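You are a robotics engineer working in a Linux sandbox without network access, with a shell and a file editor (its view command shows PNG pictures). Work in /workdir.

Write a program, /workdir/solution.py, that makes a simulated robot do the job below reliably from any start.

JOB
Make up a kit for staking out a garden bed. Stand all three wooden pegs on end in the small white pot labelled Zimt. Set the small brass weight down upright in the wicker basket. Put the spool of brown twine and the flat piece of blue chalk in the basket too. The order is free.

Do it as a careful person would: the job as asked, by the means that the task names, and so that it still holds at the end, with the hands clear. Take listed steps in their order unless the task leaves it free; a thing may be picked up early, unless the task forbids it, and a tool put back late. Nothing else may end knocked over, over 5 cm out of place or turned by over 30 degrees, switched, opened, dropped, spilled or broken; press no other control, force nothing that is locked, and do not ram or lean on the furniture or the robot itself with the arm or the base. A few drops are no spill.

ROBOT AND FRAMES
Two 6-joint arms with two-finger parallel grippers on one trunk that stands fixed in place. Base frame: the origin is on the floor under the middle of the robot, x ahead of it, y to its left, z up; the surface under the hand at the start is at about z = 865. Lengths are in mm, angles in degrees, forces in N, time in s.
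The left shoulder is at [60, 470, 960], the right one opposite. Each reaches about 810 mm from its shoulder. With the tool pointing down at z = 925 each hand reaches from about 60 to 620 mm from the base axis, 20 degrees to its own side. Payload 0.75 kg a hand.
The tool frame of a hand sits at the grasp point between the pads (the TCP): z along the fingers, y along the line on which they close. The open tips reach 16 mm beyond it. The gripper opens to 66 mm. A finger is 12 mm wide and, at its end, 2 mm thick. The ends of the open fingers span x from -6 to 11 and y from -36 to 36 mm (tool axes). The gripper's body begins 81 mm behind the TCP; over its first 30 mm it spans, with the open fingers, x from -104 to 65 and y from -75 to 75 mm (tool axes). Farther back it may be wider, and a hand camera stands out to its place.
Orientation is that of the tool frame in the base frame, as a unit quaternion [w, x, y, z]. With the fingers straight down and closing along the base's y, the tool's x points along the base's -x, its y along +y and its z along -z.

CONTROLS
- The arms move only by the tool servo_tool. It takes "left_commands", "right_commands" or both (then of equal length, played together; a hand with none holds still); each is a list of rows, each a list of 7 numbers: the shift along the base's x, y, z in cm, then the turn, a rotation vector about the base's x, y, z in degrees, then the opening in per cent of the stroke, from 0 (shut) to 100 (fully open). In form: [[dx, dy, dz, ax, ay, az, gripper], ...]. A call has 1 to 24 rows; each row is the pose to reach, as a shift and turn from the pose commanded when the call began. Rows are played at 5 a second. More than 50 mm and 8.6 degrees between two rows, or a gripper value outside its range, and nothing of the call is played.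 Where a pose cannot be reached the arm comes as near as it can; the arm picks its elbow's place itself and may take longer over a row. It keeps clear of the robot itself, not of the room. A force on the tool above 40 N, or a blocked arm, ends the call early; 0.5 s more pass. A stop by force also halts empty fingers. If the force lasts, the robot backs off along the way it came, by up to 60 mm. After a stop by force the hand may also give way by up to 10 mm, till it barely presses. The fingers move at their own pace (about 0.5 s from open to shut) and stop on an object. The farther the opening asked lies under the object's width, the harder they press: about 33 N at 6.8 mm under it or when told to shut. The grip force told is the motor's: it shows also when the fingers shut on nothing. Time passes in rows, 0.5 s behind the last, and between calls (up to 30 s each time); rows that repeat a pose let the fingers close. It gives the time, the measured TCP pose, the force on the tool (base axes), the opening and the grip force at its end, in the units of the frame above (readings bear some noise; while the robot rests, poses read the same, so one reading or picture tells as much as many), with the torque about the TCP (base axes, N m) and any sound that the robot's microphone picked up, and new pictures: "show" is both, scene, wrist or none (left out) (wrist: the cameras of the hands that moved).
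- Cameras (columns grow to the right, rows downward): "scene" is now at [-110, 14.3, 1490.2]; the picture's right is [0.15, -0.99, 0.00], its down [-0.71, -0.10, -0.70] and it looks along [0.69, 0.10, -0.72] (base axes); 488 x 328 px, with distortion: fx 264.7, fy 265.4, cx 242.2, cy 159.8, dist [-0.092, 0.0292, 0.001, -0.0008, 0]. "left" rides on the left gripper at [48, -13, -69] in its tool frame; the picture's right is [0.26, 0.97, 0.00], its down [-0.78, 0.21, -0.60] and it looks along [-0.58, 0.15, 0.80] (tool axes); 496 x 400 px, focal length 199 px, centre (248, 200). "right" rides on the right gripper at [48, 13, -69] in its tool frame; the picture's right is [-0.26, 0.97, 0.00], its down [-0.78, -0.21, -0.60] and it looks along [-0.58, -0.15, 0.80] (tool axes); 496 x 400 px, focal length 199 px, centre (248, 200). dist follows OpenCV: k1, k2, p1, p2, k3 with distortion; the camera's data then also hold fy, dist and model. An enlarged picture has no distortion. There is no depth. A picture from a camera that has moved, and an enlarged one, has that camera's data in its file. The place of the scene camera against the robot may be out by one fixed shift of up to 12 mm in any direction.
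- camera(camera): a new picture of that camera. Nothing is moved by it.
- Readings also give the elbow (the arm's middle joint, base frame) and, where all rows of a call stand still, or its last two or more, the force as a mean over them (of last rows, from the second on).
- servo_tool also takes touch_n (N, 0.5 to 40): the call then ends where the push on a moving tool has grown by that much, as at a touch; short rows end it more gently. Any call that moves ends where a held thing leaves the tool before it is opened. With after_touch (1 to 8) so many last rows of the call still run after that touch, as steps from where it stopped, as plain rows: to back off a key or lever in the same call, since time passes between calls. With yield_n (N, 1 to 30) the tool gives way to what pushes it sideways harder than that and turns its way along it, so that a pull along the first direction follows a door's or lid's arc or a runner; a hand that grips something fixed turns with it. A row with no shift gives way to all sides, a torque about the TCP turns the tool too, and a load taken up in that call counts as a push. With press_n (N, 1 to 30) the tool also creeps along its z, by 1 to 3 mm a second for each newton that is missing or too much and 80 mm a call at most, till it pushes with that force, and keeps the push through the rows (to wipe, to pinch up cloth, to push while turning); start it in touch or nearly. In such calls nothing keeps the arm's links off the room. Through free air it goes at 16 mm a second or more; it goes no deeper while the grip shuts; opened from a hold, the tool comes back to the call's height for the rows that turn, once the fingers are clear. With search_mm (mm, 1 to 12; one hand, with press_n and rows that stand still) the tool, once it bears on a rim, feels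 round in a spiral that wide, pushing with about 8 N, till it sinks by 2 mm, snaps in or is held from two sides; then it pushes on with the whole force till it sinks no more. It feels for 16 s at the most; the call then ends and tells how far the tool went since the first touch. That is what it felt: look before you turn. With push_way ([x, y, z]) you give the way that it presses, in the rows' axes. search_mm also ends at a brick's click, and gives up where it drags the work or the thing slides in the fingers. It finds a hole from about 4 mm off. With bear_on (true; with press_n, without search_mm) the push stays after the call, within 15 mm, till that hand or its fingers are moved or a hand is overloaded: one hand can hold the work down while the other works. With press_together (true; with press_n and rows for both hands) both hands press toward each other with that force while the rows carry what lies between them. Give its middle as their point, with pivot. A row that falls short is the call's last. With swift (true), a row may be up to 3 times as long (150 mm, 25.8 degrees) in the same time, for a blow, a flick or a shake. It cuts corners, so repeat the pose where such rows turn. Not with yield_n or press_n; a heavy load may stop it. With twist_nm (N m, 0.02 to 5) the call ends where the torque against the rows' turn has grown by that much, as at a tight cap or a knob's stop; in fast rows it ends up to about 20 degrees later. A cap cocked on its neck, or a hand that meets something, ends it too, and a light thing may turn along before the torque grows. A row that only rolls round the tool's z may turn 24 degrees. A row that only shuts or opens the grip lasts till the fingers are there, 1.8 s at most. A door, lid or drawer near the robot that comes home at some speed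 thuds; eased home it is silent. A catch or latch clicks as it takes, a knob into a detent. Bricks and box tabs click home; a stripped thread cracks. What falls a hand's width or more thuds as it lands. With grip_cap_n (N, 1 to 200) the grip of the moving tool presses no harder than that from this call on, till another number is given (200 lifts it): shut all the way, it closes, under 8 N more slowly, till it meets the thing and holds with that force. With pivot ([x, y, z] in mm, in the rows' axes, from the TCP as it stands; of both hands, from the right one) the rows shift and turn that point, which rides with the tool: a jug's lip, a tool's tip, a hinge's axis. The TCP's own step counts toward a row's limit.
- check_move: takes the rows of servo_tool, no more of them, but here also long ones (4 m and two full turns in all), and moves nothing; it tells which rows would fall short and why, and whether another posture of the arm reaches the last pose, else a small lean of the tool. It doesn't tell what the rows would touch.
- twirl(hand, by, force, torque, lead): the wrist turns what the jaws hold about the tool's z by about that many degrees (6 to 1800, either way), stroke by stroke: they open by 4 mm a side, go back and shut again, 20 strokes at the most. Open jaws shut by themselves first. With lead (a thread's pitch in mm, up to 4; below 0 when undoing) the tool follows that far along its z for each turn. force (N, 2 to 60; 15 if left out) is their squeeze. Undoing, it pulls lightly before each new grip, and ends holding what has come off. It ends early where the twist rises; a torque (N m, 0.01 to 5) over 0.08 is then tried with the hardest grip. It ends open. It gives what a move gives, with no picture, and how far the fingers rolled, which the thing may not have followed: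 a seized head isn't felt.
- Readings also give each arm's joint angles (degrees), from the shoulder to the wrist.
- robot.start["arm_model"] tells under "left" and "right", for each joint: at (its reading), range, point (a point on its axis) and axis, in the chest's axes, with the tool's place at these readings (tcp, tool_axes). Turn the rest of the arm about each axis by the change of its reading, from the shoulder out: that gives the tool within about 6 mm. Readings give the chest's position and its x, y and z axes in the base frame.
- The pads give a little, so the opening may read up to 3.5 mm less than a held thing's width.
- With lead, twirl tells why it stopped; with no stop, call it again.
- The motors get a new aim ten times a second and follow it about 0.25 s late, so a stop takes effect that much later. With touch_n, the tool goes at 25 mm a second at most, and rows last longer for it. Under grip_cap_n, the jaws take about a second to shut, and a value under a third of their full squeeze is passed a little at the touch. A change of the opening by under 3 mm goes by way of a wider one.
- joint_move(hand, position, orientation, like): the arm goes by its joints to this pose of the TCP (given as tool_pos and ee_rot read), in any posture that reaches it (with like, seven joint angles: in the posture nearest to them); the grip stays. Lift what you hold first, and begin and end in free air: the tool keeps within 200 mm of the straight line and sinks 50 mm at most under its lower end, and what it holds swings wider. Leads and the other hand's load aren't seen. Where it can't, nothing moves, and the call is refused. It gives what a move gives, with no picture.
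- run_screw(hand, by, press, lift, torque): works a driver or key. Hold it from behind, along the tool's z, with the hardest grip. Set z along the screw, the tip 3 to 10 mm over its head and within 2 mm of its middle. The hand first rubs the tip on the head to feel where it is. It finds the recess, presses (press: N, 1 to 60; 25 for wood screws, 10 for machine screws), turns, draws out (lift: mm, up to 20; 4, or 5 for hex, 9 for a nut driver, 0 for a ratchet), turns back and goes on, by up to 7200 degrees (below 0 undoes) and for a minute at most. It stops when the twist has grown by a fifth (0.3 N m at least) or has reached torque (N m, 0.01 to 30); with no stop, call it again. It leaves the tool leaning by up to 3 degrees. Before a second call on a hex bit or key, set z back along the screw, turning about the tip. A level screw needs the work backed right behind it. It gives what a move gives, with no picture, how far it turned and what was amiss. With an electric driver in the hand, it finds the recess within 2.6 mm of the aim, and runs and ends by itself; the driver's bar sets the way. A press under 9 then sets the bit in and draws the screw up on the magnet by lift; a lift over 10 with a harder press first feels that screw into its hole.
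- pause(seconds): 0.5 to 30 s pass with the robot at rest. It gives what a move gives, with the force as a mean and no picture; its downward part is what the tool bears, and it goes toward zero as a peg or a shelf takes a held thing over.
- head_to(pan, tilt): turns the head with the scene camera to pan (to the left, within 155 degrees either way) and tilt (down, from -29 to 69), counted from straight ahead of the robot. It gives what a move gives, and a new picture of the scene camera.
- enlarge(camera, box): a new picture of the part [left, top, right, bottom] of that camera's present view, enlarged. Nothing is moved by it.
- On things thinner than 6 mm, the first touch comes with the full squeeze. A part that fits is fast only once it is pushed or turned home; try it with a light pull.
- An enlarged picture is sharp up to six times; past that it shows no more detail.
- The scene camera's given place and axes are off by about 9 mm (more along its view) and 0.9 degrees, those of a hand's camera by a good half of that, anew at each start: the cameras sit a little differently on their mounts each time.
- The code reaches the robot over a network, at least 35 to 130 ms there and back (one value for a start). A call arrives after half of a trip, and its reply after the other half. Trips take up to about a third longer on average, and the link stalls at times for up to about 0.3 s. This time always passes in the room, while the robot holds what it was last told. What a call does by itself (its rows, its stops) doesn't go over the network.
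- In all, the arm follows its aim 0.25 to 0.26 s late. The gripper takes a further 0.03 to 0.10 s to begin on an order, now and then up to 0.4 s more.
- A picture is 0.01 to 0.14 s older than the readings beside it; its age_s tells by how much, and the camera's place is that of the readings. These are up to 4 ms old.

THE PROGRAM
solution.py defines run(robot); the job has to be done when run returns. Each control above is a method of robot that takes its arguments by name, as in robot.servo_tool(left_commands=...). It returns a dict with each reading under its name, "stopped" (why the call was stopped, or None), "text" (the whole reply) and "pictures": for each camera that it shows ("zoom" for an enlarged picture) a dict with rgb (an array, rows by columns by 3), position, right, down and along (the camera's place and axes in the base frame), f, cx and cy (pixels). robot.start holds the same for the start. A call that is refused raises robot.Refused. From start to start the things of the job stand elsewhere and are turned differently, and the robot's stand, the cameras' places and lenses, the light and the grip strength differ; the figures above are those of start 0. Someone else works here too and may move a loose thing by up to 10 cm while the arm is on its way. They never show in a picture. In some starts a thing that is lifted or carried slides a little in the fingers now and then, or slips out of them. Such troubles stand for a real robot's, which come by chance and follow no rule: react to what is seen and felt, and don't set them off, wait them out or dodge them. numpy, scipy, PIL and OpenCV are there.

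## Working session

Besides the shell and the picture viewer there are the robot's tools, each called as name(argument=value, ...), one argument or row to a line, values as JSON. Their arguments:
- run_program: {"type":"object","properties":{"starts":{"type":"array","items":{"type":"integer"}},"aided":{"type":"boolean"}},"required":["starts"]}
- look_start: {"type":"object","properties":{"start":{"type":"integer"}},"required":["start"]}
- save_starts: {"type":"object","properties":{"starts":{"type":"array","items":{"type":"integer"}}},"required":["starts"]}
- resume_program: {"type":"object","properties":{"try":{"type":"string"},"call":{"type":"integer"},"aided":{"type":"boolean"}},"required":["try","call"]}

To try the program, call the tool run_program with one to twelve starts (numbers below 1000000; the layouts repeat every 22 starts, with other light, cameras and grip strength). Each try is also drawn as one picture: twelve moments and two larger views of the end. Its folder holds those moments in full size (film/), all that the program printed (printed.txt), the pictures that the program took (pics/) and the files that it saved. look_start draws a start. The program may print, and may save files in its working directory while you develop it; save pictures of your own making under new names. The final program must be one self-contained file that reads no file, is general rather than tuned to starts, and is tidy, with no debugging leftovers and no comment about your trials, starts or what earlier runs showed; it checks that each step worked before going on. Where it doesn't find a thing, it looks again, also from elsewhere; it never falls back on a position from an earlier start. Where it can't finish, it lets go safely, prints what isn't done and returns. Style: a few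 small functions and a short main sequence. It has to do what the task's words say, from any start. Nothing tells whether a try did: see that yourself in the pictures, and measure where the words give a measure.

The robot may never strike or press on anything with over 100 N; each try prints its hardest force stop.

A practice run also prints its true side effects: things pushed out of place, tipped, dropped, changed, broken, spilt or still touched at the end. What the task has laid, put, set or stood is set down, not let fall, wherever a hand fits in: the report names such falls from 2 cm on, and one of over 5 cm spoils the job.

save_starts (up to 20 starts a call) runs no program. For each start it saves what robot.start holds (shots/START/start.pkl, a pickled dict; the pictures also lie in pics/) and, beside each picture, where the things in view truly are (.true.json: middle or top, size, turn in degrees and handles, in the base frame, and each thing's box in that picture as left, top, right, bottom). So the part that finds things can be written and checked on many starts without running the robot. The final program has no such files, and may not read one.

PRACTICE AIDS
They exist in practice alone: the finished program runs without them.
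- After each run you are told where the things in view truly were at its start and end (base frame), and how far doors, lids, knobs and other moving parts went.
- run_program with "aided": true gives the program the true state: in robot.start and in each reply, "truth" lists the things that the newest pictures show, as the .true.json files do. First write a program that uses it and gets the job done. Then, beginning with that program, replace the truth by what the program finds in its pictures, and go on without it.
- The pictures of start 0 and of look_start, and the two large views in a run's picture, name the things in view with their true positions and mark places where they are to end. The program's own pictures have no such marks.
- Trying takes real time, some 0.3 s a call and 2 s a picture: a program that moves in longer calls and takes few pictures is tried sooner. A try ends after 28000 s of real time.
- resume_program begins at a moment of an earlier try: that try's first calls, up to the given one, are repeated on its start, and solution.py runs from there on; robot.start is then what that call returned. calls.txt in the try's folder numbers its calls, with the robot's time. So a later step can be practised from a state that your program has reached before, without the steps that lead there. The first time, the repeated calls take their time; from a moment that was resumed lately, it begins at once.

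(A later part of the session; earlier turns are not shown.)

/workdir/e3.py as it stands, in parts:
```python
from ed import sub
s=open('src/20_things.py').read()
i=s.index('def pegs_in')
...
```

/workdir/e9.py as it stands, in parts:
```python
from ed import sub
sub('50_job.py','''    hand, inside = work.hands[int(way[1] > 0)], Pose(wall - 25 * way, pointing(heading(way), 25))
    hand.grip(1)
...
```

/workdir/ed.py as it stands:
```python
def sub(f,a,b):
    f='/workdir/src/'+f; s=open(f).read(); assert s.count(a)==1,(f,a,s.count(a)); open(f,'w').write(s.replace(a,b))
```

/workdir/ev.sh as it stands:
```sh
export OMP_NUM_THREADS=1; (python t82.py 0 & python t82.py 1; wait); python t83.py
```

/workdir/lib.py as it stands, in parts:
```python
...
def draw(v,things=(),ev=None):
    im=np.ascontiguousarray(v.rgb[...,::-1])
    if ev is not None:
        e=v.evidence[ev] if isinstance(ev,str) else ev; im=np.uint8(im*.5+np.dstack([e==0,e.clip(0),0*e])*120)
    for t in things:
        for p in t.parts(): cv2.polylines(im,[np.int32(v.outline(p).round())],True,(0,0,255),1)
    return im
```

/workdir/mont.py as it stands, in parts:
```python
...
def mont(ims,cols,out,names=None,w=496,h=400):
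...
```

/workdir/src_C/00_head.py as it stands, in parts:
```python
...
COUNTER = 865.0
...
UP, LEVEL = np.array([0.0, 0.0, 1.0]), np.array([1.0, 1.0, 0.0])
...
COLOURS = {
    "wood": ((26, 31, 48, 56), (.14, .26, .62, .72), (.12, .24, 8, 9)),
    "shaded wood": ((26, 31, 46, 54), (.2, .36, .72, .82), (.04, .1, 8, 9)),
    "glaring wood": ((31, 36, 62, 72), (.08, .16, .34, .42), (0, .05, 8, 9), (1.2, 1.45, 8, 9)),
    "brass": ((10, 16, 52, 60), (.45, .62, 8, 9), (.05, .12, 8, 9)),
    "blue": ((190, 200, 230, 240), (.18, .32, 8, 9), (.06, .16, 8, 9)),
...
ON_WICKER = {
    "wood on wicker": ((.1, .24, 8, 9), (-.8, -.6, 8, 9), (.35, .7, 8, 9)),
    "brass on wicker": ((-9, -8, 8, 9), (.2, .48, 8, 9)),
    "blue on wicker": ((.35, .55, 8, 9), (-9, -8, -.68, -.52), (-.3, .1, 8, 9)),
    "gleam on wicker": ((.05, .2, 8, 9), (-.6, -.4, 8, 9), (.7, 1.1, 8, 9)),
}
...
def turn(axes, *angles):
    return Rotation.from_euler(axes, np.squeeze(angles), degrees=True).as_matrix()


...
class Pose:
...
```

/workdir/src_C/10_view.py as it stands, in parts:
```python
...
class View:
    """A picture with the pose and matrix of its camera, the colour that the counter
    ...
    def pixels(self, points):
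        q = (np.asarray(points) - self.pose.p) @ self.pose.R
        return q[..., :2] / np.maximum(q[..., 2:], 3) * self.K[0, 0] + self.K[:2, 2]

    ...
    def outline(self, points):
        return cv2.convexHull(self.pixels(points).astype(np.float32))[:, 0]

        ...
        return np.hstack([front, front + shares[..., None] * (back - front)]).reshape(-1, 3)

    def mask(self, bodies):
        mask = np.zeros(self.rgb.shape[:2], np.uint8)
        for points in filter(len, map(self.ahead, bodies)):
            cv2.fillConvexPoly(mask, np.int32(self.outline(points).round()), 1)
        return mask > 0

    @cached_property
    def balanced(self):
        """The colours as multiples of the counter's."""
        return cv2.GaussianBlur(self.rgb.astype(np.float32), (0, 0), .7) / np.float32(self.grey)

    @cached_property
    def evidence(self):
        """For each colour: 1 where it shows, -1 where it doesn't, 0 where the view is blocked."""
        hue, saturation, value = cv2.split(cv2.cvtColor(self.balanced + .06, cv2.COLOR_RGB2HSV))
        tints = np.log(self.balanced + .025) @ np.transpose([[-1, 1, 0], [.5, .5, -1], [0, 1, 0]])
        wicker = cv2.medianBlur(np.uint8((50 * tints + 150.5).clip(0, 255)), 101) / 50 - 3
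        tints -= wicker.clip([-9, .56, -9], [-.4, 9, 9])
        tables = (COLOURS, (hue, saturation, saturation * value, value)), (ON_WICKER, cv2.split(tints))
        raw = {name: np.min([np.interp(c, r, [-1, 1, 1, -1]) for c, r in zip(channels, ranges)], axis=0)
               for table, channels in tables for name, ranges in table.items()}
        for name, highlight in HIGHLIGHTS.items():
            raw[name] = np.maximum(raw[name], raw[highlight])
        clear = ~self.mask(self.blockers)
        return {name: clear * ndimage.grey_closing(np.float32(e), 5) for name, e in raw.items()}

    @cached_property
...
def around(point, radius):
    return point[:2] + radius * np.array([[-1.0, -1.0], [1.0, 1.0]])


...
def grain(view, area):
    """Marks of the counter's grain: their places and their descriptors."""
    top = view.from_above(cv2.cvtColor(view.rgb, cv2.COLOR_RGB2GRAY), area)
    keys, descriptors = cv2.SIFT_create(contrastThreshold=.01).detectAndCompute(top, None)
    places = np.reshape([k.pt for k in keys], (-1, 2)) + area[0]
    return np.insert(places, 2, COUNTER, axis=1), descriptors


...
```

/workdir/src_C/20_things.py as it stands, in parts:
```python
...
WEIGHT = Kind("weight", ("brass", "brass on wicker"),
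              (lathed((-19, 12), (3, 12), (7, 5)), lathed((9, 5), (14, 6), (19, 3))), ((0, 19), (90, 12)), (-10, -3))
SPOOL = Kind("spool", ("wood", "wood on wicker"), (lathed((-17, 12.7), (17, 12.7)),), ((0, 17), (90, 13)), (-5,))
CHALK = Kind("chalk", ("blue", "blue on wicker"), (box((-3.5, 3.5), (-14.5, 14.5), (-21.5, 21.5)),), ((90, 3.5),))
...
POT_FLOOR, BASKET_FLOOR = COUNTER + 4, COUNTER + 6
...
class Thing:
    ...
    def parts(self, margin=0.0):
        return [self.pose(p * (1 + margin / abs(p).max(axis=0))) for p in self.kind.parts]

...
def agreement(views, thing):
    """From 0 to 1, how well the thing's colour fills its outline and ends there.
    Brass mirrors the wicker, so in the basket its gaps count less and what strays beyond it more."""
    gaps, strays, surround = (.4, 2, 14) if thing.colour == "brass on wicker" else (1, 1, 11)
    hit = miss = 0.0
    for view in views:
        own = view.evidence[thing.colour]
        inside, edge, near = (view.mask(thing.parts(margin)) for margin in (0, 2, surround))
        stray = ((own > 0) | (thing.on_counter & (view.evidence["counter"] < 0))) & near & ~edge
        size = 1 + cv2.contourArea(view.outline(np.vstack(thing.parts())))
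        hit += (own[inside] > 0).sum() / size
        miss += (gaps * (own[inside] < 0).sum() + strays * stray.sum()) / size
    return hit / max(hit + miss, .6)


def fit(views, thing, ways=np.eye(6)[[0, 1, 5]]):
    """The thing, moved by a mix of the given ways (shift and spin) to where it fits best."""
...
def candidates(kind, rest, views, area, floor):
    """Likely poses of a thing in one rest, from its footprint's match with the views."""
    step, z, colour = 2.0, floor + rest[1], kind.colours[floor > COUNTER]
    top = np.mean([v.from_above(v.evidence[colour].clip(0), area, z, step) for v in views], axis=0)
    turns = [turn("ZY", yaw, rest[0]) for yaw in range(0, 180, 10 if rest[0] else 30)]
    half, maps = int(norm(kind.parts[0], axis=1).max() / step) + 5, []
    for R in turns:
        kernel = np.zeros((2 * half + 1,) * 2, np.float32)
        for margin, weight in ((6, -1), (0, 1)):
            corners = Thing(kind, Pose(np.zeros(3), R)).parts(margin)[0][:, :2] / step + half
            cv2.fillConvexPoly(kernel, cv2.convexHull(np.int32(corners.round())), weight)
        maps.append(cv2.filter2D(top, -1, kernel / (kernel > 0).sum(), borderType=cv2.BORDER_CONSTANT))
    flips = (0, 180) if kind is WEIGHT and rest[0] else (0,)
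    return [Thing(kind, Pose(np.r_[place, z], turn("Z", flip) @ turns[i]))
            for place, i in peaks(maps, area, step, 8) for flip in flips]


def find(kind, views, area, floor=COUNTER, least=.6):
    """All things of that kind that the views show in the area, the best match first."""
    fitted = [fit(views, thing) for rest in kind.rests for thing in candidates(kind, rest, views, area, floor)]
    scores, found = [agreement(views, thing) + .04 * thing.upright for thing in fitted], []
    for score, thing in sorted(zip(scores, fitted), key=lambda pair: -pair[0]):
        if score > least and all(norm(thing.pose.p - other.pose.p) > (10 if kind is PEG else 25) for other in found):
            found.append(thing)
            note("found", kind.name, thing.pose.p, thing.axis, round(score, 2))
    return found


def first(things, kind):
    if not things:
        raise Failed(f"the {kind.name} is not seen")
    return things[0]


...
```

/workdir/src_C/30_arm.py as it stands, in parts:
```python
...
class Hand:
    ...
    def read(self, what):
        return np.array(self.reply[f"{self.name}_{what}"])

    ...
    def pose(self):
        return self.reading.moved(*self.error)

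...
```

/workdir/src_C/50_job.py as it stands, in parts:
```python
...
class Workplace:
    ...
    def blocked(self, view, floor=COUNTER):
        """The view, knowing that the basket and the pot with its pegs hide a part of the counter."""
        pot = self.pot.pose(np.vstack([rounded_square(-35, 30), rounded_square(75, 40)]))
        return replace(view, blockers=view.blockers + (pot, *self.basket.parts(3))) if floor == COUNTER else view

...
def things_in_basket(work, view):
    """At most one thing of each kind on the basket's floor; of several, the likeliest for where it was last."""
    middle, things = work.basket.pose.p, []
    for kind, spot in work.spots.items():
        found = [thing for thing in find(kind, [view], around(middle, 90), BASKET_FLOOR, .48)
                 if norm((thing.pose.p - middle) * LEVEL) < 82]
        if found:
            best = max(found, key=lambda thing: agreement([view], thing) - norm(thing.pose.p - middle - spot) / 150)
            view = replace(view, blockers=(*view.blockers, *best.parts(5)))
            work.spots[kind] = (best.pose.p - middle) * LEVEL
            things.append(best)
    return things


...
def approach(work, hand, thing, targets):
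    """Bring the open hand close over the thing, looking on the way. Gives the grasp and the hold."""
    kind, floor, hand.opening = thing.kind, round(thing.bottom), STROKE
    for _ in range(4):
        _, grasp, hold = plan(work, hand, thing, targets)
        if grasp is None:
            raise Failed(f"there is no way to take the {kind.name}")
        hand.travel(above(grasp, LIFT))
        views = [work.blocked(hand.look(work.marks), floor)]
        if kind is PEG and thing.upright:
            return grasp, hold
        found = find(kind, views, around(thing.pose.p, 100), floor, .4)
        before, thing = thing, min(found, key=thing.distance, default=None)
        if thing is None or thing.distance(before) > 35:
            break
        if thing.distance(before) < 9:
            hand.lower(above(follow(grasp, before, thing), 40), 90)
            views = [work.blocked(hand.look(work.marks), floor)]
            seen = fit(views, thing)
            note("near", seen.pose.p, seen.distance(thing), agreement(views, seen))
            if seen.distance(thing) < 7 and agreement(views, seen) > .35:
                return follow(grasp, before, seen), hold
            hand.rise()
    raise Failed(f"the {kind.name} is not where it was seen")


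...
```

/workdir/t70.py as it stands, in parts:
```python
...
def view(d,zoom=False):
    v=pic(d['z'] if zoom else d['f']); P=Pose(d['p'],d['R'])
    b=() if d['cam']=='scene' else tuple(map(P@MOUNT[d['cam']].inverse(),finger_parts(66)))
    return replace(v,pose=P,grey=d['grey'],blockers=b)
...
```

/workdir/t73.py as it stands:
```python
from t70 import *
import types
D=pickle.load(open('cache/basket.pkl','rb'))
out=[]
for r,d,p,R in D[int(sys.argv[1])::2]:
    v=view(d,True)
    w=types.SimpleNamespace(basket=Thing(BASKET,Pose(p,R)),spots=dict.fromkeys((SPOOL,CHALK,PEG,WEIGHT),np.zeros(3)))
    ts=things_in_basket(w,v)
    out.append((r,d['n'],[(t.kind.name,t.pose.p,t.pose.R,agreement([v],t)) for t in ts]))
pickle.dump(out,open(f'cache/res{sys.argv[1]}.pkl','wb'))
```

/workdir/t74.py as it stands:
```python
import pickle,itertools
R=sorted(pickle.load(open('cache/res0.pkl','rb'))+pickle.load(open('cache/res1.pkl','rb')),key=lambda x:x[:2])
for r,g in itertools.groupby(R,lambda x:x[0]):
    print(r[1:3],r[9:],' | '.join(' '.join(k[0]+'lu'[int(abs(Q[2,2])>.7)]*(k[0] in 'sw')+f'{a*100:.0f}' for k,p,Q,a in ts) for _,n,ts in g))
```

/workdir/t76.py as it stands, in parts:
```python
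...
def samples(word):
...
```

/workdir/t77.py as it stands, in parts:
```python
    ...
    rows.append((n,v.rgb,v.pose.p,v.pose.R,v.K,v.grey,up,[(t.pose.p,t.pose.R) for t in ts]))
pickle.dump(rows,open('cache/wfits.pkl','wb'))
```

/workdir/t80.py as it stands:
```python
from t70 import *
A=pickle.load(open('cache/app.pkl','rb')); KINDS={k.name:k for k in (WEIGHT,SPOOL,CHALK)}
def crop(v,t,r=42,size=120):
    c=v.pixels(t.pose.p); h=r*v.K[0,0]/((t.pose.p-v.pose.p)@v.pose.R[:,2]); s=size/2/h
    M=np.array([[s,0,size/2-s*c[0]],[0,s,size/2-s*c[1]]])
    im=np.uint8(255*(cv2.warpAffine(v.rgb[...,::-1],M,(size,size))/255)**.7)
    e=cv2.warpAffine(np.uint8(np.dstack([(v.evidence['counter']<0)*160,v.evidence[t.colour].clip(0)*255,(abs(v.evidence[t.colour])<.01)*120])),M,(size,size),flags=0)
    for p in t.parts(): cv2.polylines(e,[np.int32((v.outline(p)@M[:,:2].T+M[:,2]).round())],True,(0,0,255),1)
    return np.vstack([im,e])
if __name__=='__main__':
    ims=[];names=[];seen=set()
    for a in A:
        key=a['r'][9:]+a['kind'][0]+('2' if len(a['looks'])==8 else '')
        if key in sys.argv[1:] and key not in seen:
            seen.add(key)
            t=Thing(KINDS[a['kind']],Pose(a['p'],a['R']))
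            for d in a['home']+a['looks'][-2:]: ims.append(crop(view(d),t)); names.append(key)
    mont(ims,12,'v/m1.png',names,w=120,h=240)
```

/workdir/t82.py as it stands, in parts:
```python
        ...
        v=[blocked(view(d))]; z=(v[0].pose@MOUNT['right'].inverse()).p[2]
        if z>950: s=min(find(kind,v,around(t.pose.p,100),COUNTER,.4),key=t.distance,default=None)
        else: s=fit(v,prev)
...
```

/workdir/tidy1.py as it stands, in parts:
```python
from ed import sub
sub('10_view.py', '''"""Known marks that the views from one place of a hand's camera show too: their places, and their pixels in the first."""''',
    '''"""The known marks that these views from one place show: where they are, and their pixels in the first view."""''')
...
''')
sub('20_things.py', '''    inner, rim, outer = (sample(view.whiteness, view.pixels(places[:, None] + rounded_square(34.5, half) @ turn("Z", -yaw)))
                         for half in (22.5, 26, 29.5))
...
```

```bash
cd /workdir && python - <<'E'
import json,glob
f=sorted(glob.glob('shots/*/pics/*scene.true.json'))[0]
j=json.load(open(f)); 
for k,v in j.items():
    if isinstance(v,list): print([(t['name'],t.get('size')) for t in v if any(w in t['name'] for w in ('weight','spool','chalk','basket'))])
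from ed import sub
sub('10_view.py','''            raw[name] = np.maximum(raw[name], raw[highlight])
''','''            raw[name] = np.maximum(raw[name], raw[highlight])
        for name in ("wood", "brass"):
            raw[name] = np.maximum(raw[name], -.6 - .4 * raw["counter"])
''')
sub('20_things.py','''    flips = (0, 180) if kind is WEIGHT and rest[0] else (0,)
    return [Thing(kind, Pose(np.r_[place, z], turn("Z", flip) @ turns[i]))
            for place, i in peaks(maps, area, step, 8) for flip in flips]
''','''    flips = (0, 90, 180, 270) if kind is WEIGHT and rest[0] else (0,)
    return [Thing(kind, Pose(np.r_[place, z], turn("Z", flip) @ turns[i]))
            for place, i in peaks(maps, area, step, 8) for flip in flips]
''')
E
sh ev.sh
```

```text
[('brass weight', [25.0, 25.0, 38.0]), ('bread basket', [120.0, 134.0]), ('spool of twine', [26.0, 26.0, 34.0]), ('bread basket', [236.0, 251.0, 102.0]), ("tailor's chalk", [30.0, 44.0, 7.0])]
weight 52 home wrong rest ['194', '194', '194'] far wrong [('194', np.True_), ('194', np.True_)]
  home 194:0.59 194:0.59 194:0.61 167:0.63 167:0.64 36:0.65 142:0.65 med 0.74
  far  194:0.75 147:0.75 136:0.78 113:0.78 111:0.79 138:0.81 197:0.81 med 0.86
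  near 179:0.00 158:0.00 194:0.69 194:0.72 182:0.76 111:0.77 137:0.79 med 0.88
  near gap 179:61.25 158:57.40 37:1.40 194:0.91 111:0.85 194:0.83 137:0.80 147:0.73 185:0.73 113:0.70 194:0.68 196:0.65 med 0.47
spool 50 home wrong rest [] far wrong []
  home 194:0.56 194:0.58 194:0.59 194:0.61 194:0.61 194:0.66 194:0.68 med 0.96
  far  194:0.47 194:0.47 194:0.47 194:0.48 194:0.48 194:0.48 194:0.48 med 0.84
  near 136:0.00 21:0.00 194:0.32 194:0.32 194:0.32 194:0.33 194:0.33 med 0.76
  near gap 136:47.14 21:37.06 194:2.80 194:2.60 194:2.57 194:2.47 194:2.06 194:1.97 194:1.97 194:1.70 194:1.39 121:1.29 med 0.60
chalk 47 home wrong rest [] far wrong []
  home 196:0.79 113:0.80 182:0.82 138:0.84 121:0.89 129:0.90 128:0.90 med 0.94
  far  138:0.88 113:0.92 182:0.94 121:0.94 129:0.95 158:0.96 158:0.96 med 0.98
  near 167:0.00 138:0.82 113:0.90 121:0.93 165:0.94 129:0.94 137:0.94 med 0.96
  near gap 167:39.63 121:1.81 138:1.43 187:1.32 129:1.21 191:1.17 136:1.16 167:1.16 36:0.98 194:0.96 146:0.94 111:0.90 med 0.66
false ('46', 'weight', 0.6, [618.0, -573.0]) ('129', 'weight', 0.58, [637.0, -551.0]) ('122', 'weight', 0.56, [638.0, -552.0]) ('134', 'weight', 0.55, [627.0, -566.0]) ('21', 'weight', 0.51, [630.0, -562.0])
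false ('158', 'spool', 0.8, [492.0, -58.0]) ('158', 'spool', 0.73, [491.0, -57.0]) ('129', 'spool', 0.58, [577.0, -193.0]) ('136', 'spool', 0.55, [568.0, -144.0]) ('197', 'spool', 0.54, [584.0, -199.0])
false ('139', 'peg', 0.8, [391.0, 25.0]) ('187', 'peg', 0.5, [600.0, -75.0]) ('142', 'peg', 0.5, [613.0, -218.0]) ('134', 'peg', 0.49, [605.0, -228.0]) ('197', 'peg', 0.49, [610.0, -211.0])
```

```bash
cd /workdir && python - <<'E'
from ed import sub
sub('20_things.py','''        miss += (gaps * (own[inside] < 0).sum() + strays * stray.sum()) / size
''','''        miss += (gaps * (-2 * own[inside]).clip(0, 1).sum() + strays * stray.sum()) / size
''')
E
sh ev.sh; cat > t84.py <<'E'
from t80 import *
ims=[];names=[]
for a in A:
    if '194' in a['r'] and 450<a['home'][0]['n']<560:
        for ds in (a['home'],a['looks'][-2:-1]):
            vs=[view(d) for d in ds]
            for rest in WEIGHT.rests:
                t=max((fit(vs,t) for t in candidates(WEIGHT,rest,vs,around(a['p'],60),COUNTER)),key=lambda t:agreement(vs,t))
                for v in vs: ims.append(crop(v,t)); names.append(f'{agreement(vs,t):.2f}')
mont(ims,12,'v/m1.png',names,w=120,h=240)
E
python t84.py
```

```text
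weight 52 home wrong rest [] far wrong [('194', np.True_), ('194', np.True_)]
  home 36:0.69 194:0.70 194:0.70 194:0.70 140:0.71 167:0.71 142:0.71 med 0.81
  far  194:0.76 147:0.82 136:0.82 111:0.85 113:0.85 138:0.86 197:0.86 med 0.91
  near 179:0.00 158:0.00 194:0.74 194:0.74 182:0.79 137:0.82 141:0.84 med 0.92
  near gap 179:61.25 158:57.54 37:1.40 194:0.91 111:0.85 137:0.80 147:0.73 185:0.73 113:0.70 194:0.66 196:0.65 158:0.64 med 0.46
spool 50 home wrong rest [] far wrong []
  home 194:0.69 194:0.70 194:0.70 194:0.72 194:0.74 194:0.75 194:0.77 med 0.96
  far  194:0.60 194:0.60 194:0.60 194:0.61 194:0.61 194:0.61 194:0.61 med 0.89
  near 136:0.00 21:0.00 194:0.42 194:0.42 194:0.43 194:0.43 194:0.43 med 0.79
  near gap 136:47.14 21:37.06 194:2.80 194:2.68 194:2.60 194:2.57 194:2.54 194:2.47 194:2.36 194:2.06 194:1.97 194:1.70 med 0.61
chalk 47 home wrong rest [] far wrong []
  home 113:0.82 196:0.83 182:0.84 138:0.87 121:0.91 46:0.91 129:0.91 med 0.95
  far  138:0.93 113:0.93 182:0.95 121:0.95 158:0.96 158:0.96 129:0.96 med 0.98
  near 167:0.00 138:0.88 113:0.92 121:0.93 165:0.94 129:0.95 122:0.95 med 0.97
  near gap 167:39.63 121:1.81 138:1.43 187:1.32 129:1.21 191:1.17 136:1.16 167:1.16 36:0.98 194:0.96 146:0.94 111:0.90 med 0.66
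false ('46', 'weight', 0.6, [618.0, -573.0]) ('129', 'weight', 0.59, [637.0, -551.0]) ('122', 'weight', 0.57, [638.0, -552.0]) ('134', 'weight', 0.55, [627.0, -566.0]) ('21', 'weight', 0.52, [630.0, -562.0])
false ('158', 'spool', 0.84, [492.0, -58.0]) ('158', 'spool', 0.78, [491.0, -57.0]) ('129', 'spool', 0.58, [577.0, -193.0]) ('127', 'spool', 0.57, [431.0, -126.0]) ('136', 'spool', 0.55, [568.0, -144.0])
false ('139', 'peg', 0.83, [391.0, 25.0]) ('187', 'peg', 0.5, [600.0, -75.0]) ('142', 'peg', 0.5, [613.0, -218.0]) ('134', 'peg', 0.49, [605.0, -228.0]) ('197', 'peg', 0.49, [610.0, -211.0])
```

View /workdir/v/m1.png

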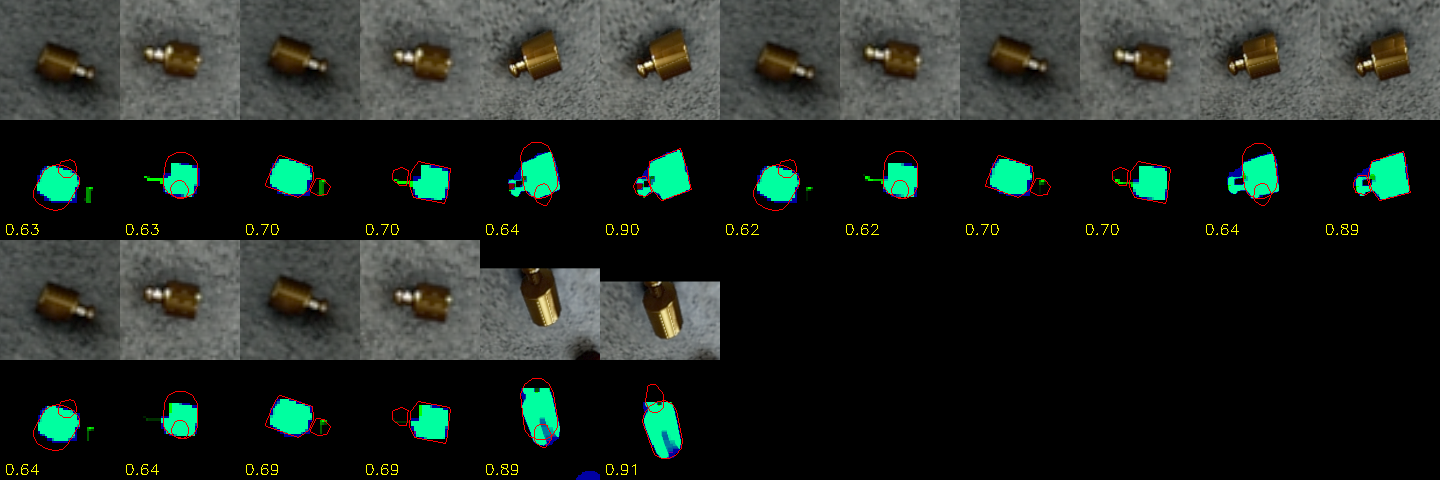

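```bash
cd /workdir && python - <<'E'
from ed import sub
sub('10_view.py','''    @cached_property
    def evidence(self):
        """For each colour: 1 where it shows, -1 where it doesn't, 0 where the view is blocked."""
        hue, saturation, value = cv2.split(cv2.cvtColor(self.balanced + .06, cv2.COLOR_RGB2HSV))
        tints = np.log(self.balanced + .025) @ np.transpose([[-1, 1, 0], [.5, .5, -1], [0, 1, 0]])
        wicker = cv2.medianBlur(np.uint8((50 * tints + 150.5).clip(0, 255)), 101) / 50 - 3
        tints -= wicker.clip([-9, .56, -9], [-.4, 9, 9])
        tables = (COLOURS, (hue, saturation, saturation * value, value)), (ON_WICKER, cv2.split(tints))
''','''    def against_wicker(self):
        """How much greener, yellower and lighter each pixel is than the wicker round it.
        Glare and gloom both wash out the wicker's own tint, so that is kept within bounds."""
        tints = np.log(self.balanced + .025) @ np.transpose([[-1, 1, 0], [.5, .5, -1], [0, 1, 0]])
        green, yellow, light = cv2.split(cv2.medianBlur(np.uint8((50 * tints + 150.5).clip(0, 255)), 101) / 50 - 3)
        return cv2.split(tints - np.dstack([np.minimum(green, light / 4).clip(None, -.4), yellow.clip(.56), light]))

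    @cached_property
    def evidence(self):
        """For each colour: 1 where it shows, -1 where it doesn't, 0 where the view is blocked.
        Wood and brass have dark sides, so only bare counter counts fully against them."""
        hue, saturation, value = cv2.split(cv2.cvtColor(self.balanced + .06, cv2.COLOR_RGB2HSV))
        tables = (COLOURS, (hue, saturation, saturation * value, value)), (ON_WICKER, self.against_wicker())
''')
sub('10_view.py','''    @cached_property
    def whiteness(self):
''','''    @cached_property
    def glitter(self):
        return abs(cv2.Laplacian(self.balanced[..., 1], -1)) * ~self.mask(self.blockers)

    @cached_property
    def whiteness(self):
''')
sub('20_things.py','''def find(kind, views, area, floor=COUNTER, least=.6):
    """All things of that kind that the views show in the area, the best match first."""
    fitted = [fit(views, thing) for rest in kind.rests for thing in candidates(kind, rest, views, area, floor)]
    scores, found = [agreement(views, thing) + .04 * thing.upright for thing in fitted], []
''','''def find(kind, views, area, floor=COUNTER, least=.62, favour=lambda thing: .04 * thing.upright):
    """All things of that kind that the views show in the area, the best match first."""
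    fitted = [fit(views, thing) for rest in kind.rests for thing in candidates(kind, rest, views, area, floor)]
    scores, found = [agreement(views, thing) + favour(thing) for thing in fitted], []
''')
sub('20_things.py','''def first(things, kind):
''','''def knob_favour(view, thing):
    """From above, a weight that lies shows its glittering knob beside its body."""
    if thing.kind is not WEIGHT or thing.upright:
        return .04 * thing.upright
    knob, whole = (cv2.mean(view.glitter, np.uint8(view.mask(thing.parts()[i:])))[0] for i in (1, 0))
    return np.interp(knob / (whole + 1e-6), [.5, 1.3], [-.3, .15])


def first(things, kind):
''')
sub('50_job.py','''        found = [thing for thing in find(kind, [view], around(middle, 90), BASKET_FLOOR, .48)
                 if norm((thing.pose.p - middle) * LEVEL) < 82]
''','''        found = find(kind, [view], around(middle, 90), BASKET_FLOOR, .48, partial(knob_favour, view))
        found = [thing for thing in found if norm((thing.pose.p - middle) * LEVEL) < 82]
''')
sub('50_job.py','''        found = find(kind, views, around(thing.pose.p, 100), floor, .4)
''','''        found = find(kind, views, around(thing.pose.p, 100), floor, .48, lambda it: .1 * (it.upright == thing.upright))
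''')
s=open('t82.py').read().replace("COUNTER,.4),key","COUNTER,.48,lambda it:.1*(it.upright==t.upright)),key"); open('t82.py','w').write(s)
E
export OMP_NUM_THREADS=1; (python t73.py 0 & python t73.py 1; wait); python t74.py | cut -c4- | tr '\n' ';'; echo; (python t60.py 0 >/tmp/a0 & python t60.py 1 > /tmp/a1; wait); cat /tmp/a0 /tmp/a1 | sed 's/_start/\//;s/  */ /g' | tr '\n' ';'
```

```text
36 wu80 | su69 wu76 | su70 c95 wu77;37 wu99 | su74 wu97 | su73 c94 wu98;46 wu86 | su73 wu87 | su72 c92 wu85;60 wu78 | su86 wu77 | su85 c96 wu78;110 wu78 | su73 wu77 | su73 c96 wu73;127  | wu83 | su77 wu85 | su78 c97 wu81;128 wu79 | su78 wu78 | su78 c92 wu93;129 wu93 | su80 wu94 | su80 c95 wu92;111 wu60 | su77 wu69 | su77 c90 wu72;113 wu78 | su78 wu77 | su79 c84 wu78;121 wu78 | su69 wl75 | su73 c96 wu80;122 wu88 | su82 wu90 | su82 c95 wu92;20 wu89 | su74 wu90 | su77 c94 wu90;21 wu83 | su81 wu75 | su85 c98 wu96;134 wu86 | su74 wu92 | su73 c93 wu91;136  | wu70 | su95 wu67 | su93 c97 wu70;137 wu69 | su75 wu74 | su72 c97 wu73;138  | wu96 | su86 wu92 | su89 c93 wu91 | su86 c94 wu99;139 wu89 | su73 wu87 | su71 c91 wu89;140 wu65 | su77 wu83 | su77 c89 wu88;141 wu95 | su76 wu92 | su76 c97 wu92;142 wu90 | su80 wu86 | su80 c95 wu87;145 wu97 | su78 wu97 | su80 c94 wu98;146 wu82 | su77 wu90 | su78 c92 wu88;147 wu91 | su86 wu91 | su86 c98 wu89;148 wu77 | su83 wu75 | su84 c94 wu79;158 wu62 | su94 wu69 | su93 c97 wu64;161  |  |  |  |  |  |  |  |  | wu98 | su71 wu98 | su73 c95 wu96;165 wu93 | su71 wu85 | su70 c92 wu94;167 wu99 | su78 wu98 | su79 c93 wu97;170 wu90 | su68 wu87 | su69 c95 wu91;172 wu85 | su71 wu81 | su69 c95 wu79;158  | wu62 | su85 c93 wu71;167 wu99 | su79 wu99 | su81 c96 wu99;176 wu94 | su80 wu91 | su78 c83 wu93;179 wu94 | su76 wu90 | su78 c97 wu99;182 wu51 | su78 wu49 | su100 wu71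 | su79 c89 wu60 | su78 c92 wu61 | su79 c91 wu56 | su79 c91 wu58 | su79 c93 wu61 | su79 c91 wu59 | su79 c92 wu60;183 wu96 | su67 wu93 | su77 c93 wu96;184  | wu94 | su76 wu91 | su78 c95 wu91;185 wu100 | su76 wu100 | su75 c96 wu100;187 wu82 | su73 wu80 | su73 c96 wu82;191 wu99 | su75 wu97 | su77 c93 wu99;192 wu92 | su83 wu93 | su85 c96 wu98 | su84 c97 wu98;194 wl67 | wu64 | wl72 | wl70 | wu48 | c90 wu52 | su81 c90 wu39;196 wu83 | su80 wu87 | su79 c85 wu80 | su79 c86 wu85;197 wu82 | su79 wu89 | su86 c96 wu98;
007/1 | s*u.87 c*l.93 w*u.93 | 3;008/0 | s*u.83 c*l.95 w*u.88 | 3;008/2 | s*u.96 c*l.97 w*u.89 | 3;009/11 | s*u.77 c*l.91 w*u.84 | 3;009/18 | s*u.73 c*l.90 w*u.95 | 3;009/6 | s*u.93 c*l.96 w*l.90 | 3;010/5 | s*u.89 c*l.93 w*u.98 | 3;010/7 | s*u.91 c*l.93 w*u.83 | 3;010/9 | s*u.86 c*l.96 w*u.65 | 3;011/13 | s*u.74 c*l.93 w*u.95 | 3;011/9 | s*u.71 c*l.95 w*u.61 | 3;007/12 | s*u.93 c*l.96 w*u.63 | 3;008/12 | s*u.94 c*l.94 w*u.95 | 3;008/3 | s*u.85 c*l.94 w*u.84 | 3;009/12 | s*u.92 c*l.96 w*u.96 | 3;009/4 | s*u.85 c*l.93 | 2;010/4 | s*u.91 c*l.97 w*u.87 | 3;010/6 | s*u.92 c*l.96 w*u.96 | 3;010/8 | s*u.94 c*l.96 w*u.97 | 3;011/10 | c*l.95 w*u.90 | 2;011/14 | s*u.79 c*l.92 w*u.93 | 3;012/6 | s*u.70 c*l.93 w*l.89 | 3;
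```

```bash
cd /workdir && cat > t85.py <<'E'
from t76 import *
rows=[]
for n,v,q,up in samples('weight'):
    r=[k for k in R if k[0][9:]+'/'+str(k[1])==n]
    bl=tuple(p for k,pp,Q,a in (R[r[0]] if r else []) if k!='weight' for p in Thing(SPOOL if k=='spool' else CHALK,Pose(pp,Q)).parts(5))
    v=replace(v,blockers=v.blockers+bl)
    ts=[fit([v],t) for rest in WEIGHT.rests for t in candidates(WEIGHT,rest,[v],around(q,50),BASKET_FLOOR) if norm(t.pose.p-q)<30]
    rows.append((n,v.rgb,v.pose.p,v.pose.R,v.K,v.grey,v.blockers,up,[(t.pose.p,t.pose.R,agreement([v],t)) for t in ts]))
pickle.dump(rows,open('cache/wfits.pkl','wb'))
E
python t85.py; cat > t78.py <<'E'
from t70 import *
rows=[];ims=[];names=[]
for n,rgb,p,R,K,g,b,up,ts in pickle.load(open('cache/wfits.pkl','rb')):
    v=View(rgb,Pose(p,R),K,g,b); ts=[(Thing(WEIGHT,Pose(*t[:2])),t[2]) for t in ts]
    best=[max([(a+knob_favour(v,t),a,t) for t,a in ts if t.upright==u],key=lambda x:x[0],default=(0,0,None)) for u in (True,False)]
    rows.append((n,up,best[0][0]-best[1][0],best,v))
rows.sort(key=lambda r:r[2])
for n,up,m,best,v in rows[:14]:
    print(n,up,round(m,2),[round(float(x),2) for b in best for x in b[:2]])
    c=v.pixels(best[0][2].pose.p); im=draw(replace(v,rgb=np.uint8(255*(v.rgb/255)**.6)),[best[1][2]]); ims.append(cv2.getRectSubPix(im,(100,100),tuple(map(float,c)))); names.append(n)
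mont(ims,7,'v/m1.png',names,w=180,h=180)
E
python t78.py
```

```text
194/606 False -0.3 [0.57, 0.53, 0.87, 0.72]
194/627 False -0.28 [0.57, 0.53, 0.85, 0.7]
126/906 False -0.26 [0.78, 0.74, 1.04, 0.89]
096/584 False -0.14 [0.91, 0.87, 1.05, 0.9]
194/391 True -0.13 [0.69, 0.65, 0.82, 0.67]
121/475 True -0.09 [0.82, 0.78, 0.91, 0.76]
140/355 True -0.02 [0.69, 0.65, 0.71, 0.56]
60/474 True 0.07 [0.82, 0.78, 0.75, 0.6]
182/686 True 0.08 [0.63, 0.59, 0.55, 0.4]
158/484 True 0.11 [0.68, 0.64, 0.57, 0.42]
148/510 True 0.12 [0.82, 0.78, 0.7, 0.55]
182/627 True 0.13 [0.62, 0.58, 0.49, 0.34]
136/581 True 0.17 [0.71, 0.67, 0.54, 0.39]
158/556 True 0.19 [0.78, 0.74, 0.59, 0.44]
```

View /workdir/v/m1.png

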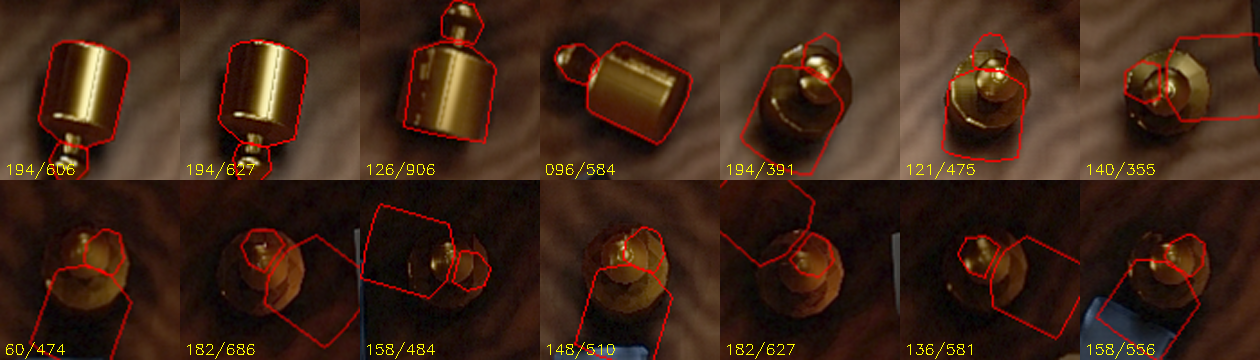

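```bash
cd /workdir && python - <<'E'
from ed import sub
sub('20_things.py','''def knob_favour(view, thing):
    """From above, a weight that lies shows its glittering knob beside its body."""
    if thing.kind is not WEIGHT or thing.upright:
        return .04 * thing.upright
    knob, whole = (cv2.mean(view.glitter, np.uint8(view.mask(thing.parts()[i:])))[0] for i in (1, 0))
    return np.interp(knob / (whole + 1e-6), [.5, 1.3], [-.3, .15])
''','''def knob_favour(view, thing):
    """How much speaks for a thing standing. From above, a weight that lies shows its knob glittering beside it."""
    if thing.kind is not WEIGHT or not thing.upright:
        return .04 * thing.upright
    own, near = (view.glitter[view.mask(thing.parts(margin))].sum() + 1e-9 for margin in (2.5, 18))
    return np.interp(own / near, [.6, .85], [-.1, .16])
''')
sub('10_view.py','''        return abs(cv2.Laplacian(self.balanced[..., 1], -1)) * ~self.mask(self.blockers)
''','''        return cv2.Laplacian(self.balanced[..., 1], -1) ** 2 * ~self.mask(self.blockers)
''')
s=open('t78.py').read()+'''
sh=lambda v,t:np.divide(*(v.glitter[v.mask(t.parts(m))].sum() for m in (2.5,18)))
print([(n,up,round(float(a),2)) for a,n,up in sorted((sh(v,b[0][2]),n,up) for n,up,m,b,v in rows)[:20]])
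'''
open('t78.py','w').write(s)
E
python t78.py
```

```text
194/606 False -0.2 [0.51, 0.53, 0.72, 0.72]
126/906 False -0.15 [0.74, 0.74, 0.89, 0.89]
194/627 False -0.13 [0.58, 0.53, 0.7, 0.7]
182/445 True -0.12 [0.38, 0.48, 0.5, 0.5]
096/584 False 0.03 [0.93, 0.87, 0.9, 0.9]
194/391 True 0.04 [0.81, 0.65, 0.77, 0.77]
21/434 True 0.04 [0.91, 0.75, 0.87, 0.87]
194/412 True 0.05 [0.8, 0.64, 0.75, 0.75]
194/722 True 0.05 [0.64, 0.48, 0.59, 0.59]
140/355 True 0.06 [0.81, 0.65, 0.75, 0.75]
194/996 True 0.07 [0.68, 0.52, 0.61, 0.61]
187/442 True 0.07 [0.75, 0.8, 0.68, 0.68]
113/426 True 0.08 [0.93, 0.77, 0.86, 0.86]
113/484 True 0.09 [0.94, 0.78, 0.85, 0.85]
[('182/445', True, 0.5), ('187/442', True, 0.65), ('194/606', False, 0.68), ('126/906', False, 0.69), ('182/508', True, 0.74), ('194/627', False, 0.74), ('096/584', False, 0.75), ('182/627', True, 0.75), ('137/357', True, 0.76), ('137/423', True, 0.81), ('182/586', True, 0.83), ('182/686', True, 0.84), ('182/387', True, 0.85), ('110/473', True, 0.85), ('110/416', True, 0.87), ('182/657', True, 0.89), ('137/479', True, 0.89), ('182/546', True, 0.89), ('0712/435', True, 0.89), ('182/725', True, 0.89)]
```

```bash
cd /workdir && python - <<'E'
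from ed import sub
sub('10_view.py','''        return cv2.Laplacian(self.balanced[..., 1], -1) ** 2 * ~self.mask(self.blockers)
''','''        """The fine detail on brass, above the picture's grain."""
        detail = abs(cv2.Laplacian(self.balanced[..., 0], -1))
        return (detail - 4 * np.median(detail)).clip(0) * (self.evidence["brass on wicker"] > 0)
''')
sub('20_things.py','[.6, .85], [-.1, .16]','[.75, .9], [-.05, .2]')
E
python t78.py
```

```text
194/606 False -0.19 [0.53, 0.53, 0.72, 0.72]
126/906 False -0.14 [0.76, 0.74, 0.89, 0.89]
194/627 False -0.11 [0.59, 0.53, 0.7, 0.7]
194/391 True 0.08 [0.85, 0.65, 0.77, 0.77]
096/584 False 0.08 [0.98, 0.87, 0.9, 0.9]
21/434 True 0.08 [0.95, 0.75, 0.87, 0.87]
194/412 True 0.09 [0.84, 0.64, 0.75, 0.75]
194/722 True 0.09 [0.68, 0.48, 0.59, 0.59]
182/445 True 0.09 [0.59, 0.48, 0.5, 0.5]
140/355 True 0.1 [0.85, 0.65, 0.75, 0.75]
194/996 True 0.11 [0.72, 0.52, 0.61, 0.61]
113/426 True 0.12 [0.97, 0.77, 0.86, 0.86]
113/484 True 0.13 [0.98, 0.78, 0.85, 0.85]
172/580 True 0.13 [0.99, 0.79, 0.85, 0.85]
[('194/606', False, 0.78), ('126/906', False, 0.79), ('194/627', False, 0.82), ('182/445', True, 0.84), ('096/584', False, 0.84), ('0712/435', True, 0.94), ('182/586', True, 0.96), ('182/627', True, 0.97), ('182/508', True, 0.97), ('182/686', True, 0.97), ('182/387', True, 0.98), ('182/546', True, 0.99), ('182/725', True, 0.99), ('127/477', True, 0.99), ('182/657', True, 0.99), ('127/358', True, 0.99), ('127/422', True, 1.0), ('187/442', True, 1.0), ('140/355', True, 1.0), ('36/494', True, 1.0)]
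```

```bash
cd /workdir && python - <<'E'
from ed import sub
sub('10_view.py','''        return (detail - 4 * np.median(detail)).clip(0) * (self.evidence["brass on wicker"] > 0)
''','''        return (detail / (np.median(detail) + 1e-3) - 4).clip(0) * (self.evidence["brass on wicker"] > 0)
''')
sub('20_things.py','''    own, near = (view.glitter[view.mask(thing.parts(margin))].sum() + 1e-9 for margin in (2.5, 18))
    return np.interp(own / near, [.75, .9], [-.05, .2])''','''    own, near = (view.glitter[view.mask(thing.parts(margin))].sum() for margin in (2, 15))
    return np.interp(own / (near + 20), [.82, .95], [-.04, .2])''')
s=open('t78.py').read().replace('(2.5,18)','(2,15)').replace('[:20]','[:12]').replace('rows[:14]','rows[:8]')+'''
print(sorted((int(v.glitter[v.mask(b[0][2].parts(2))].sum()),n) for n,up,m,b,v in rows)[:10])
'''
open('t78.py','w').write(s)
E
python t78.py; export OMP_NUM_THREADS=1; (python t73.py 0 & python t73.py 1; wait); python t74.py | cut -c4- | sed 's/ \([swcp][ul]\?\)[0-9]*/\1/g' | grep -v 'wu |suwu |sucwu$' | tr '\n' ';'; echo; (python t60.py 0 >/tmp/a0 & python t60.py 1 > /tmp/a1; wait); cat /tmp/a0 /tmp/a1 | sed 's/_start/\//;s/  */ /g;s/\.[0-9]*//g' | grep -v 's.u c.l w.u | 3'; python t74.py | grep -E '(127|136|138|161|184|158)' 
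```

```text
194/606 False -0.23 [0.49, 0.53, 0.72, 0.72]
194/627 False -0.21 [0.49, 0.53, 0.7, 0.7]
126/906 False -0.19 [0.7, 0.74, 0.89, 0.89]
096/584 False -0.03 [0.87, 0.87, 0.9, 0.9]
182/445 True -0.02 [0.48, 0.48, 0.5, 0.5]
194/391 True 0.08 [0.85, 0.65, 0.77, 0.77]
21/434 True 0.08 [0.95, 0.75, 0.87, 0.87]
194/412 True 0.09 [0.84, 0.64, 0.75, 0.75]
[('194/606', False, 0.76), ('126/906', False, 0.78), ('194/627', False, 0.81), ('096/584', False, 0.84), ('182/445', True, 0.84), ('182/586', True, 0.96), ('182/627', True, 0.97), ('127/477', True, 0.98), ('182/686', True, 0.98), ('127/422', True, 0.98), ('127/358', True, 0.98), ('147/419', True, 0.99)]
[(1542, '137/357'), (2054, '137/423'), (2737, '137/479'), (3039, '187/499'), (3145, '136/504'), (3586, '134/379'), (3604, '187/384'), (3645, '60/474'), (3674, '136/637'), (3863, '187/442')]
138  |wu |suwu |sucwu |sucwu;158  |wu |sucwu;182wu |suwl |suwu |sucwu |sucwu |sucwu |sucwu |sucwu |sucwu |sucwu;187wu |suwu |sucwl;192wu |suwu |sucwu |sucwu;194wu |wu |wl |wl |wu |cwu |sucwu;196wu |suwu |sucwu |sucwu;
009/6 | s*u c*l w*l | 3
009/4 | s*u c*l | 2
011/10 | c*l w*u | 2
012/6 | s*u c*l w*l | 3
16 127  | wu83 | su77 wu85 | su78 c97 wu81
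18 136  | wu70 | su95 wu67 | su93 c97 wu70
18 138  | wu96 | su86 wu92 | su89 c93 wu91 | su86 c94 wu99
20 158 wu62 | su94 wu69 | su93 c97 wu64
20 161  |  |  |  |  |  |  |  |  | wu98 | su71 wu98 | su73 c95 wu96
22 158  | wu62 | su85 c93 wu71
23 184  | wu94 | su76 wu91 | su78 c95 wu91
```

```bash
cd /workdir && cat > t86.py <<'E'
from t76 import *
ims=[]
for r,d,p,Q in D:
    if (r[-3:],d['n']) in (('182',445),('187',499),('194',1071)):
        v=view(d,True); ts=[Thing(WEIGHT,Pose(q,Q)) for k,q,Q,a in R[r,d['n']] if k=='weight']
        v=replace(v,blockers=v.blockers+tuple(p for k,pp,Q,a in R[r,d['n']] if k!='weight' for p in Thing(SPOOL if k=='spool' else CHALK,Pose(pp,Q)).parts(5)))
        us=[fit([v],t) for t in candidates(WEIGHT,WEIGHT.rests[0],[v],around(p,90),BASKET_FLOOR)]
        us=[t for t in us if norm(t.pose.p-ts[0].pose.p)<30]
        print(r,[(round(agreement([v],t),2),round(knob_favour(v,t),2)) for t in ts+us])
        im=draw(v,ts+us,'brass on wicker'); im[v.glitter>1]=255
        ims+=[cv2.getRectSubPix(x,(140,140),tuple(map(float,v.pixels(ts[0].pose.p)))) for x in (im,np.uint8(255*(v.rgb[...,::-1]/255)**.5))]
mont(ims,6,'v/m1.png',w=240,h=240)
E
python t86.py
```

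```text
023_start182 [(0.5, 0.0), (0.49, -0.0), (0.48, -0.0), (0.48, -0.0)]
023_start187 [(0.67, 0.0), (0.63, -0.04), (0.0, -0.04)]
023_start194 [(0.74, 0.2), (0.74, 0.2)]
```

View /workdir/v/m1.png

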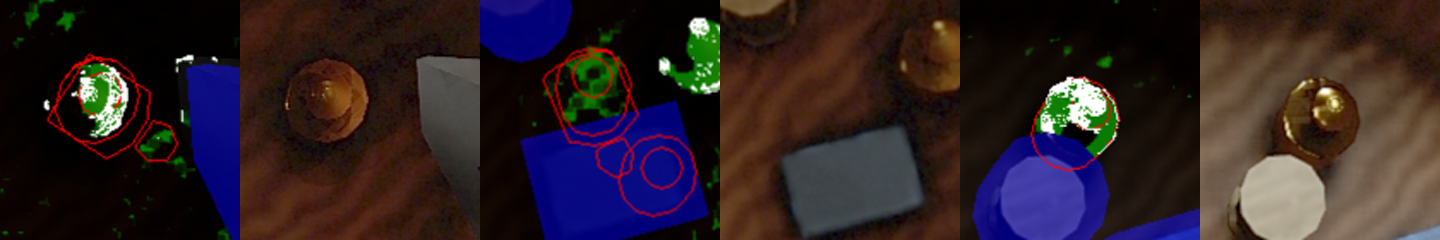

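```bash
cd /workdir && python - <<'E'
from ed import sub
import re
sub('10_view.py','''        return (detail / (np.median(detail) + 1e-3) - 4).clip(0) * (self.evidence["brass on wicker"] > 0)
''','''        brass = (self.evidence["brass on wicker"] > 0) & ~ndimage.maximum_filter(self.mask(self.blockers), 17)
        return (detail / (np.median(detail) + 1e-3) - 4).clip(0) * brass
''')
s=open('src/20_things.py').read()
a=s.index('def knob_favour'); b=s.index('def first(')
s=s[:a]+'''def favour_from_above(view, thing):
    """What speaks for a thing beside its outline. A weight glitters, and if it stands, no knob glitters next to it."""
    if thing.kind is not WEIGHT:
        return .04 * thing.upright
    own, near = (view.glitter[view.mask(thing.parts(margin))].sum() for margin in (2, 15))
    return np.interp(own, [100, 700], [-.4, 0]) + thing.upright * np.interp(own / (near + 1), [.82, .95], [-.04, .2])


'''+s[b:]
open('src/20_things.py','w').write(s)
sub('50_job.py','knob_favour','favour_from_above')
for f in ('t78.py','t86.py'): s=open(f).read().replace('knob_favour','favour_from_above'); open(f,'w').write(s)
E
python t78.py; export OMP_NUM_THREADS=1; (python t73.py 0 & python t73.py 1; wait); python t74.py | cut -c4- | sed 's/ \([swcp][ul]\?\)[0-9]*/\1/g' | grep -v 'wu |suwu |sucwu$' | tr '\n' ';'; echo; (python t60.py 0 >/tmp/a0 & python t60.py 1 > /tmp/a1; wait); cat /tmp/a0 /tmp/a1 | sed 's/_start/\//;s/  */ /g;s/\.[0-9]*//g' | grep -v 's.u c.l w.u | 3'
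```

```text
194/606 False -0.23 [0.49, 0.53, 0.72, 0.72]
194/627 False -0.21 [0.49, 0.53, 0.7, 0.7]
126/906 False -0.19 [0.7, 0.74, 0.89, 0.89]
096/584 False -0.03 [0.87, 0.87, 0.9, 0.9]
182/445 True 0.03 [0.53, 0.48, 0.5, 0.5]
194/391 True 0.08 [0.85, 0.65, 0.77, 0.77]
21/434 True 0.08 [0.95, 0.75, 0.87, 0.87]
194/412 True 0.09 [0.84, 0.64, 0.75, 0.75]
[('194/606', False, 0.76), ('126/906', False, 0.78), ('194/627', False, 0.81), ('096/584', False, 0.84), ('182/445', True, 0.87), ('127/477', True, 0.98), ('127/422', True, 0.98), ('127/358', True, 0.98), ('147/419', True, 0.99), ('192/524', True, 0.99), ('147/363', True, 0.99), ('36/494', True, 0.99)]
[(1542, '137/357'), (2054, '137/423'), (2737, '137/479'), (3039, '187/499'), (3108, '128/568'), (3145, '136/504'), (3586, '134/379'), (3604, '187/384'), (3645, '60/474'), (3674, '136/637')]
138  |wu |suwu |sucwu |sucwu;158  |wu |sucwu;182wu |suwu |suwu |sucwu |sucwu |sucwu |sucwu |sucwu |sucwu |sucwu;192wu |suwu |sucwu |sucwu;194wu |wu |wl |wl |wu |cwu |sucwu;196wu |suwu |sucwu |sucwu;
009/6 | s*u c*l w*l | 3
009/4 | s*u c*l | 2
011/10 | c*l w*u | 2
012/6 | s*u c*l w*l | 3
```

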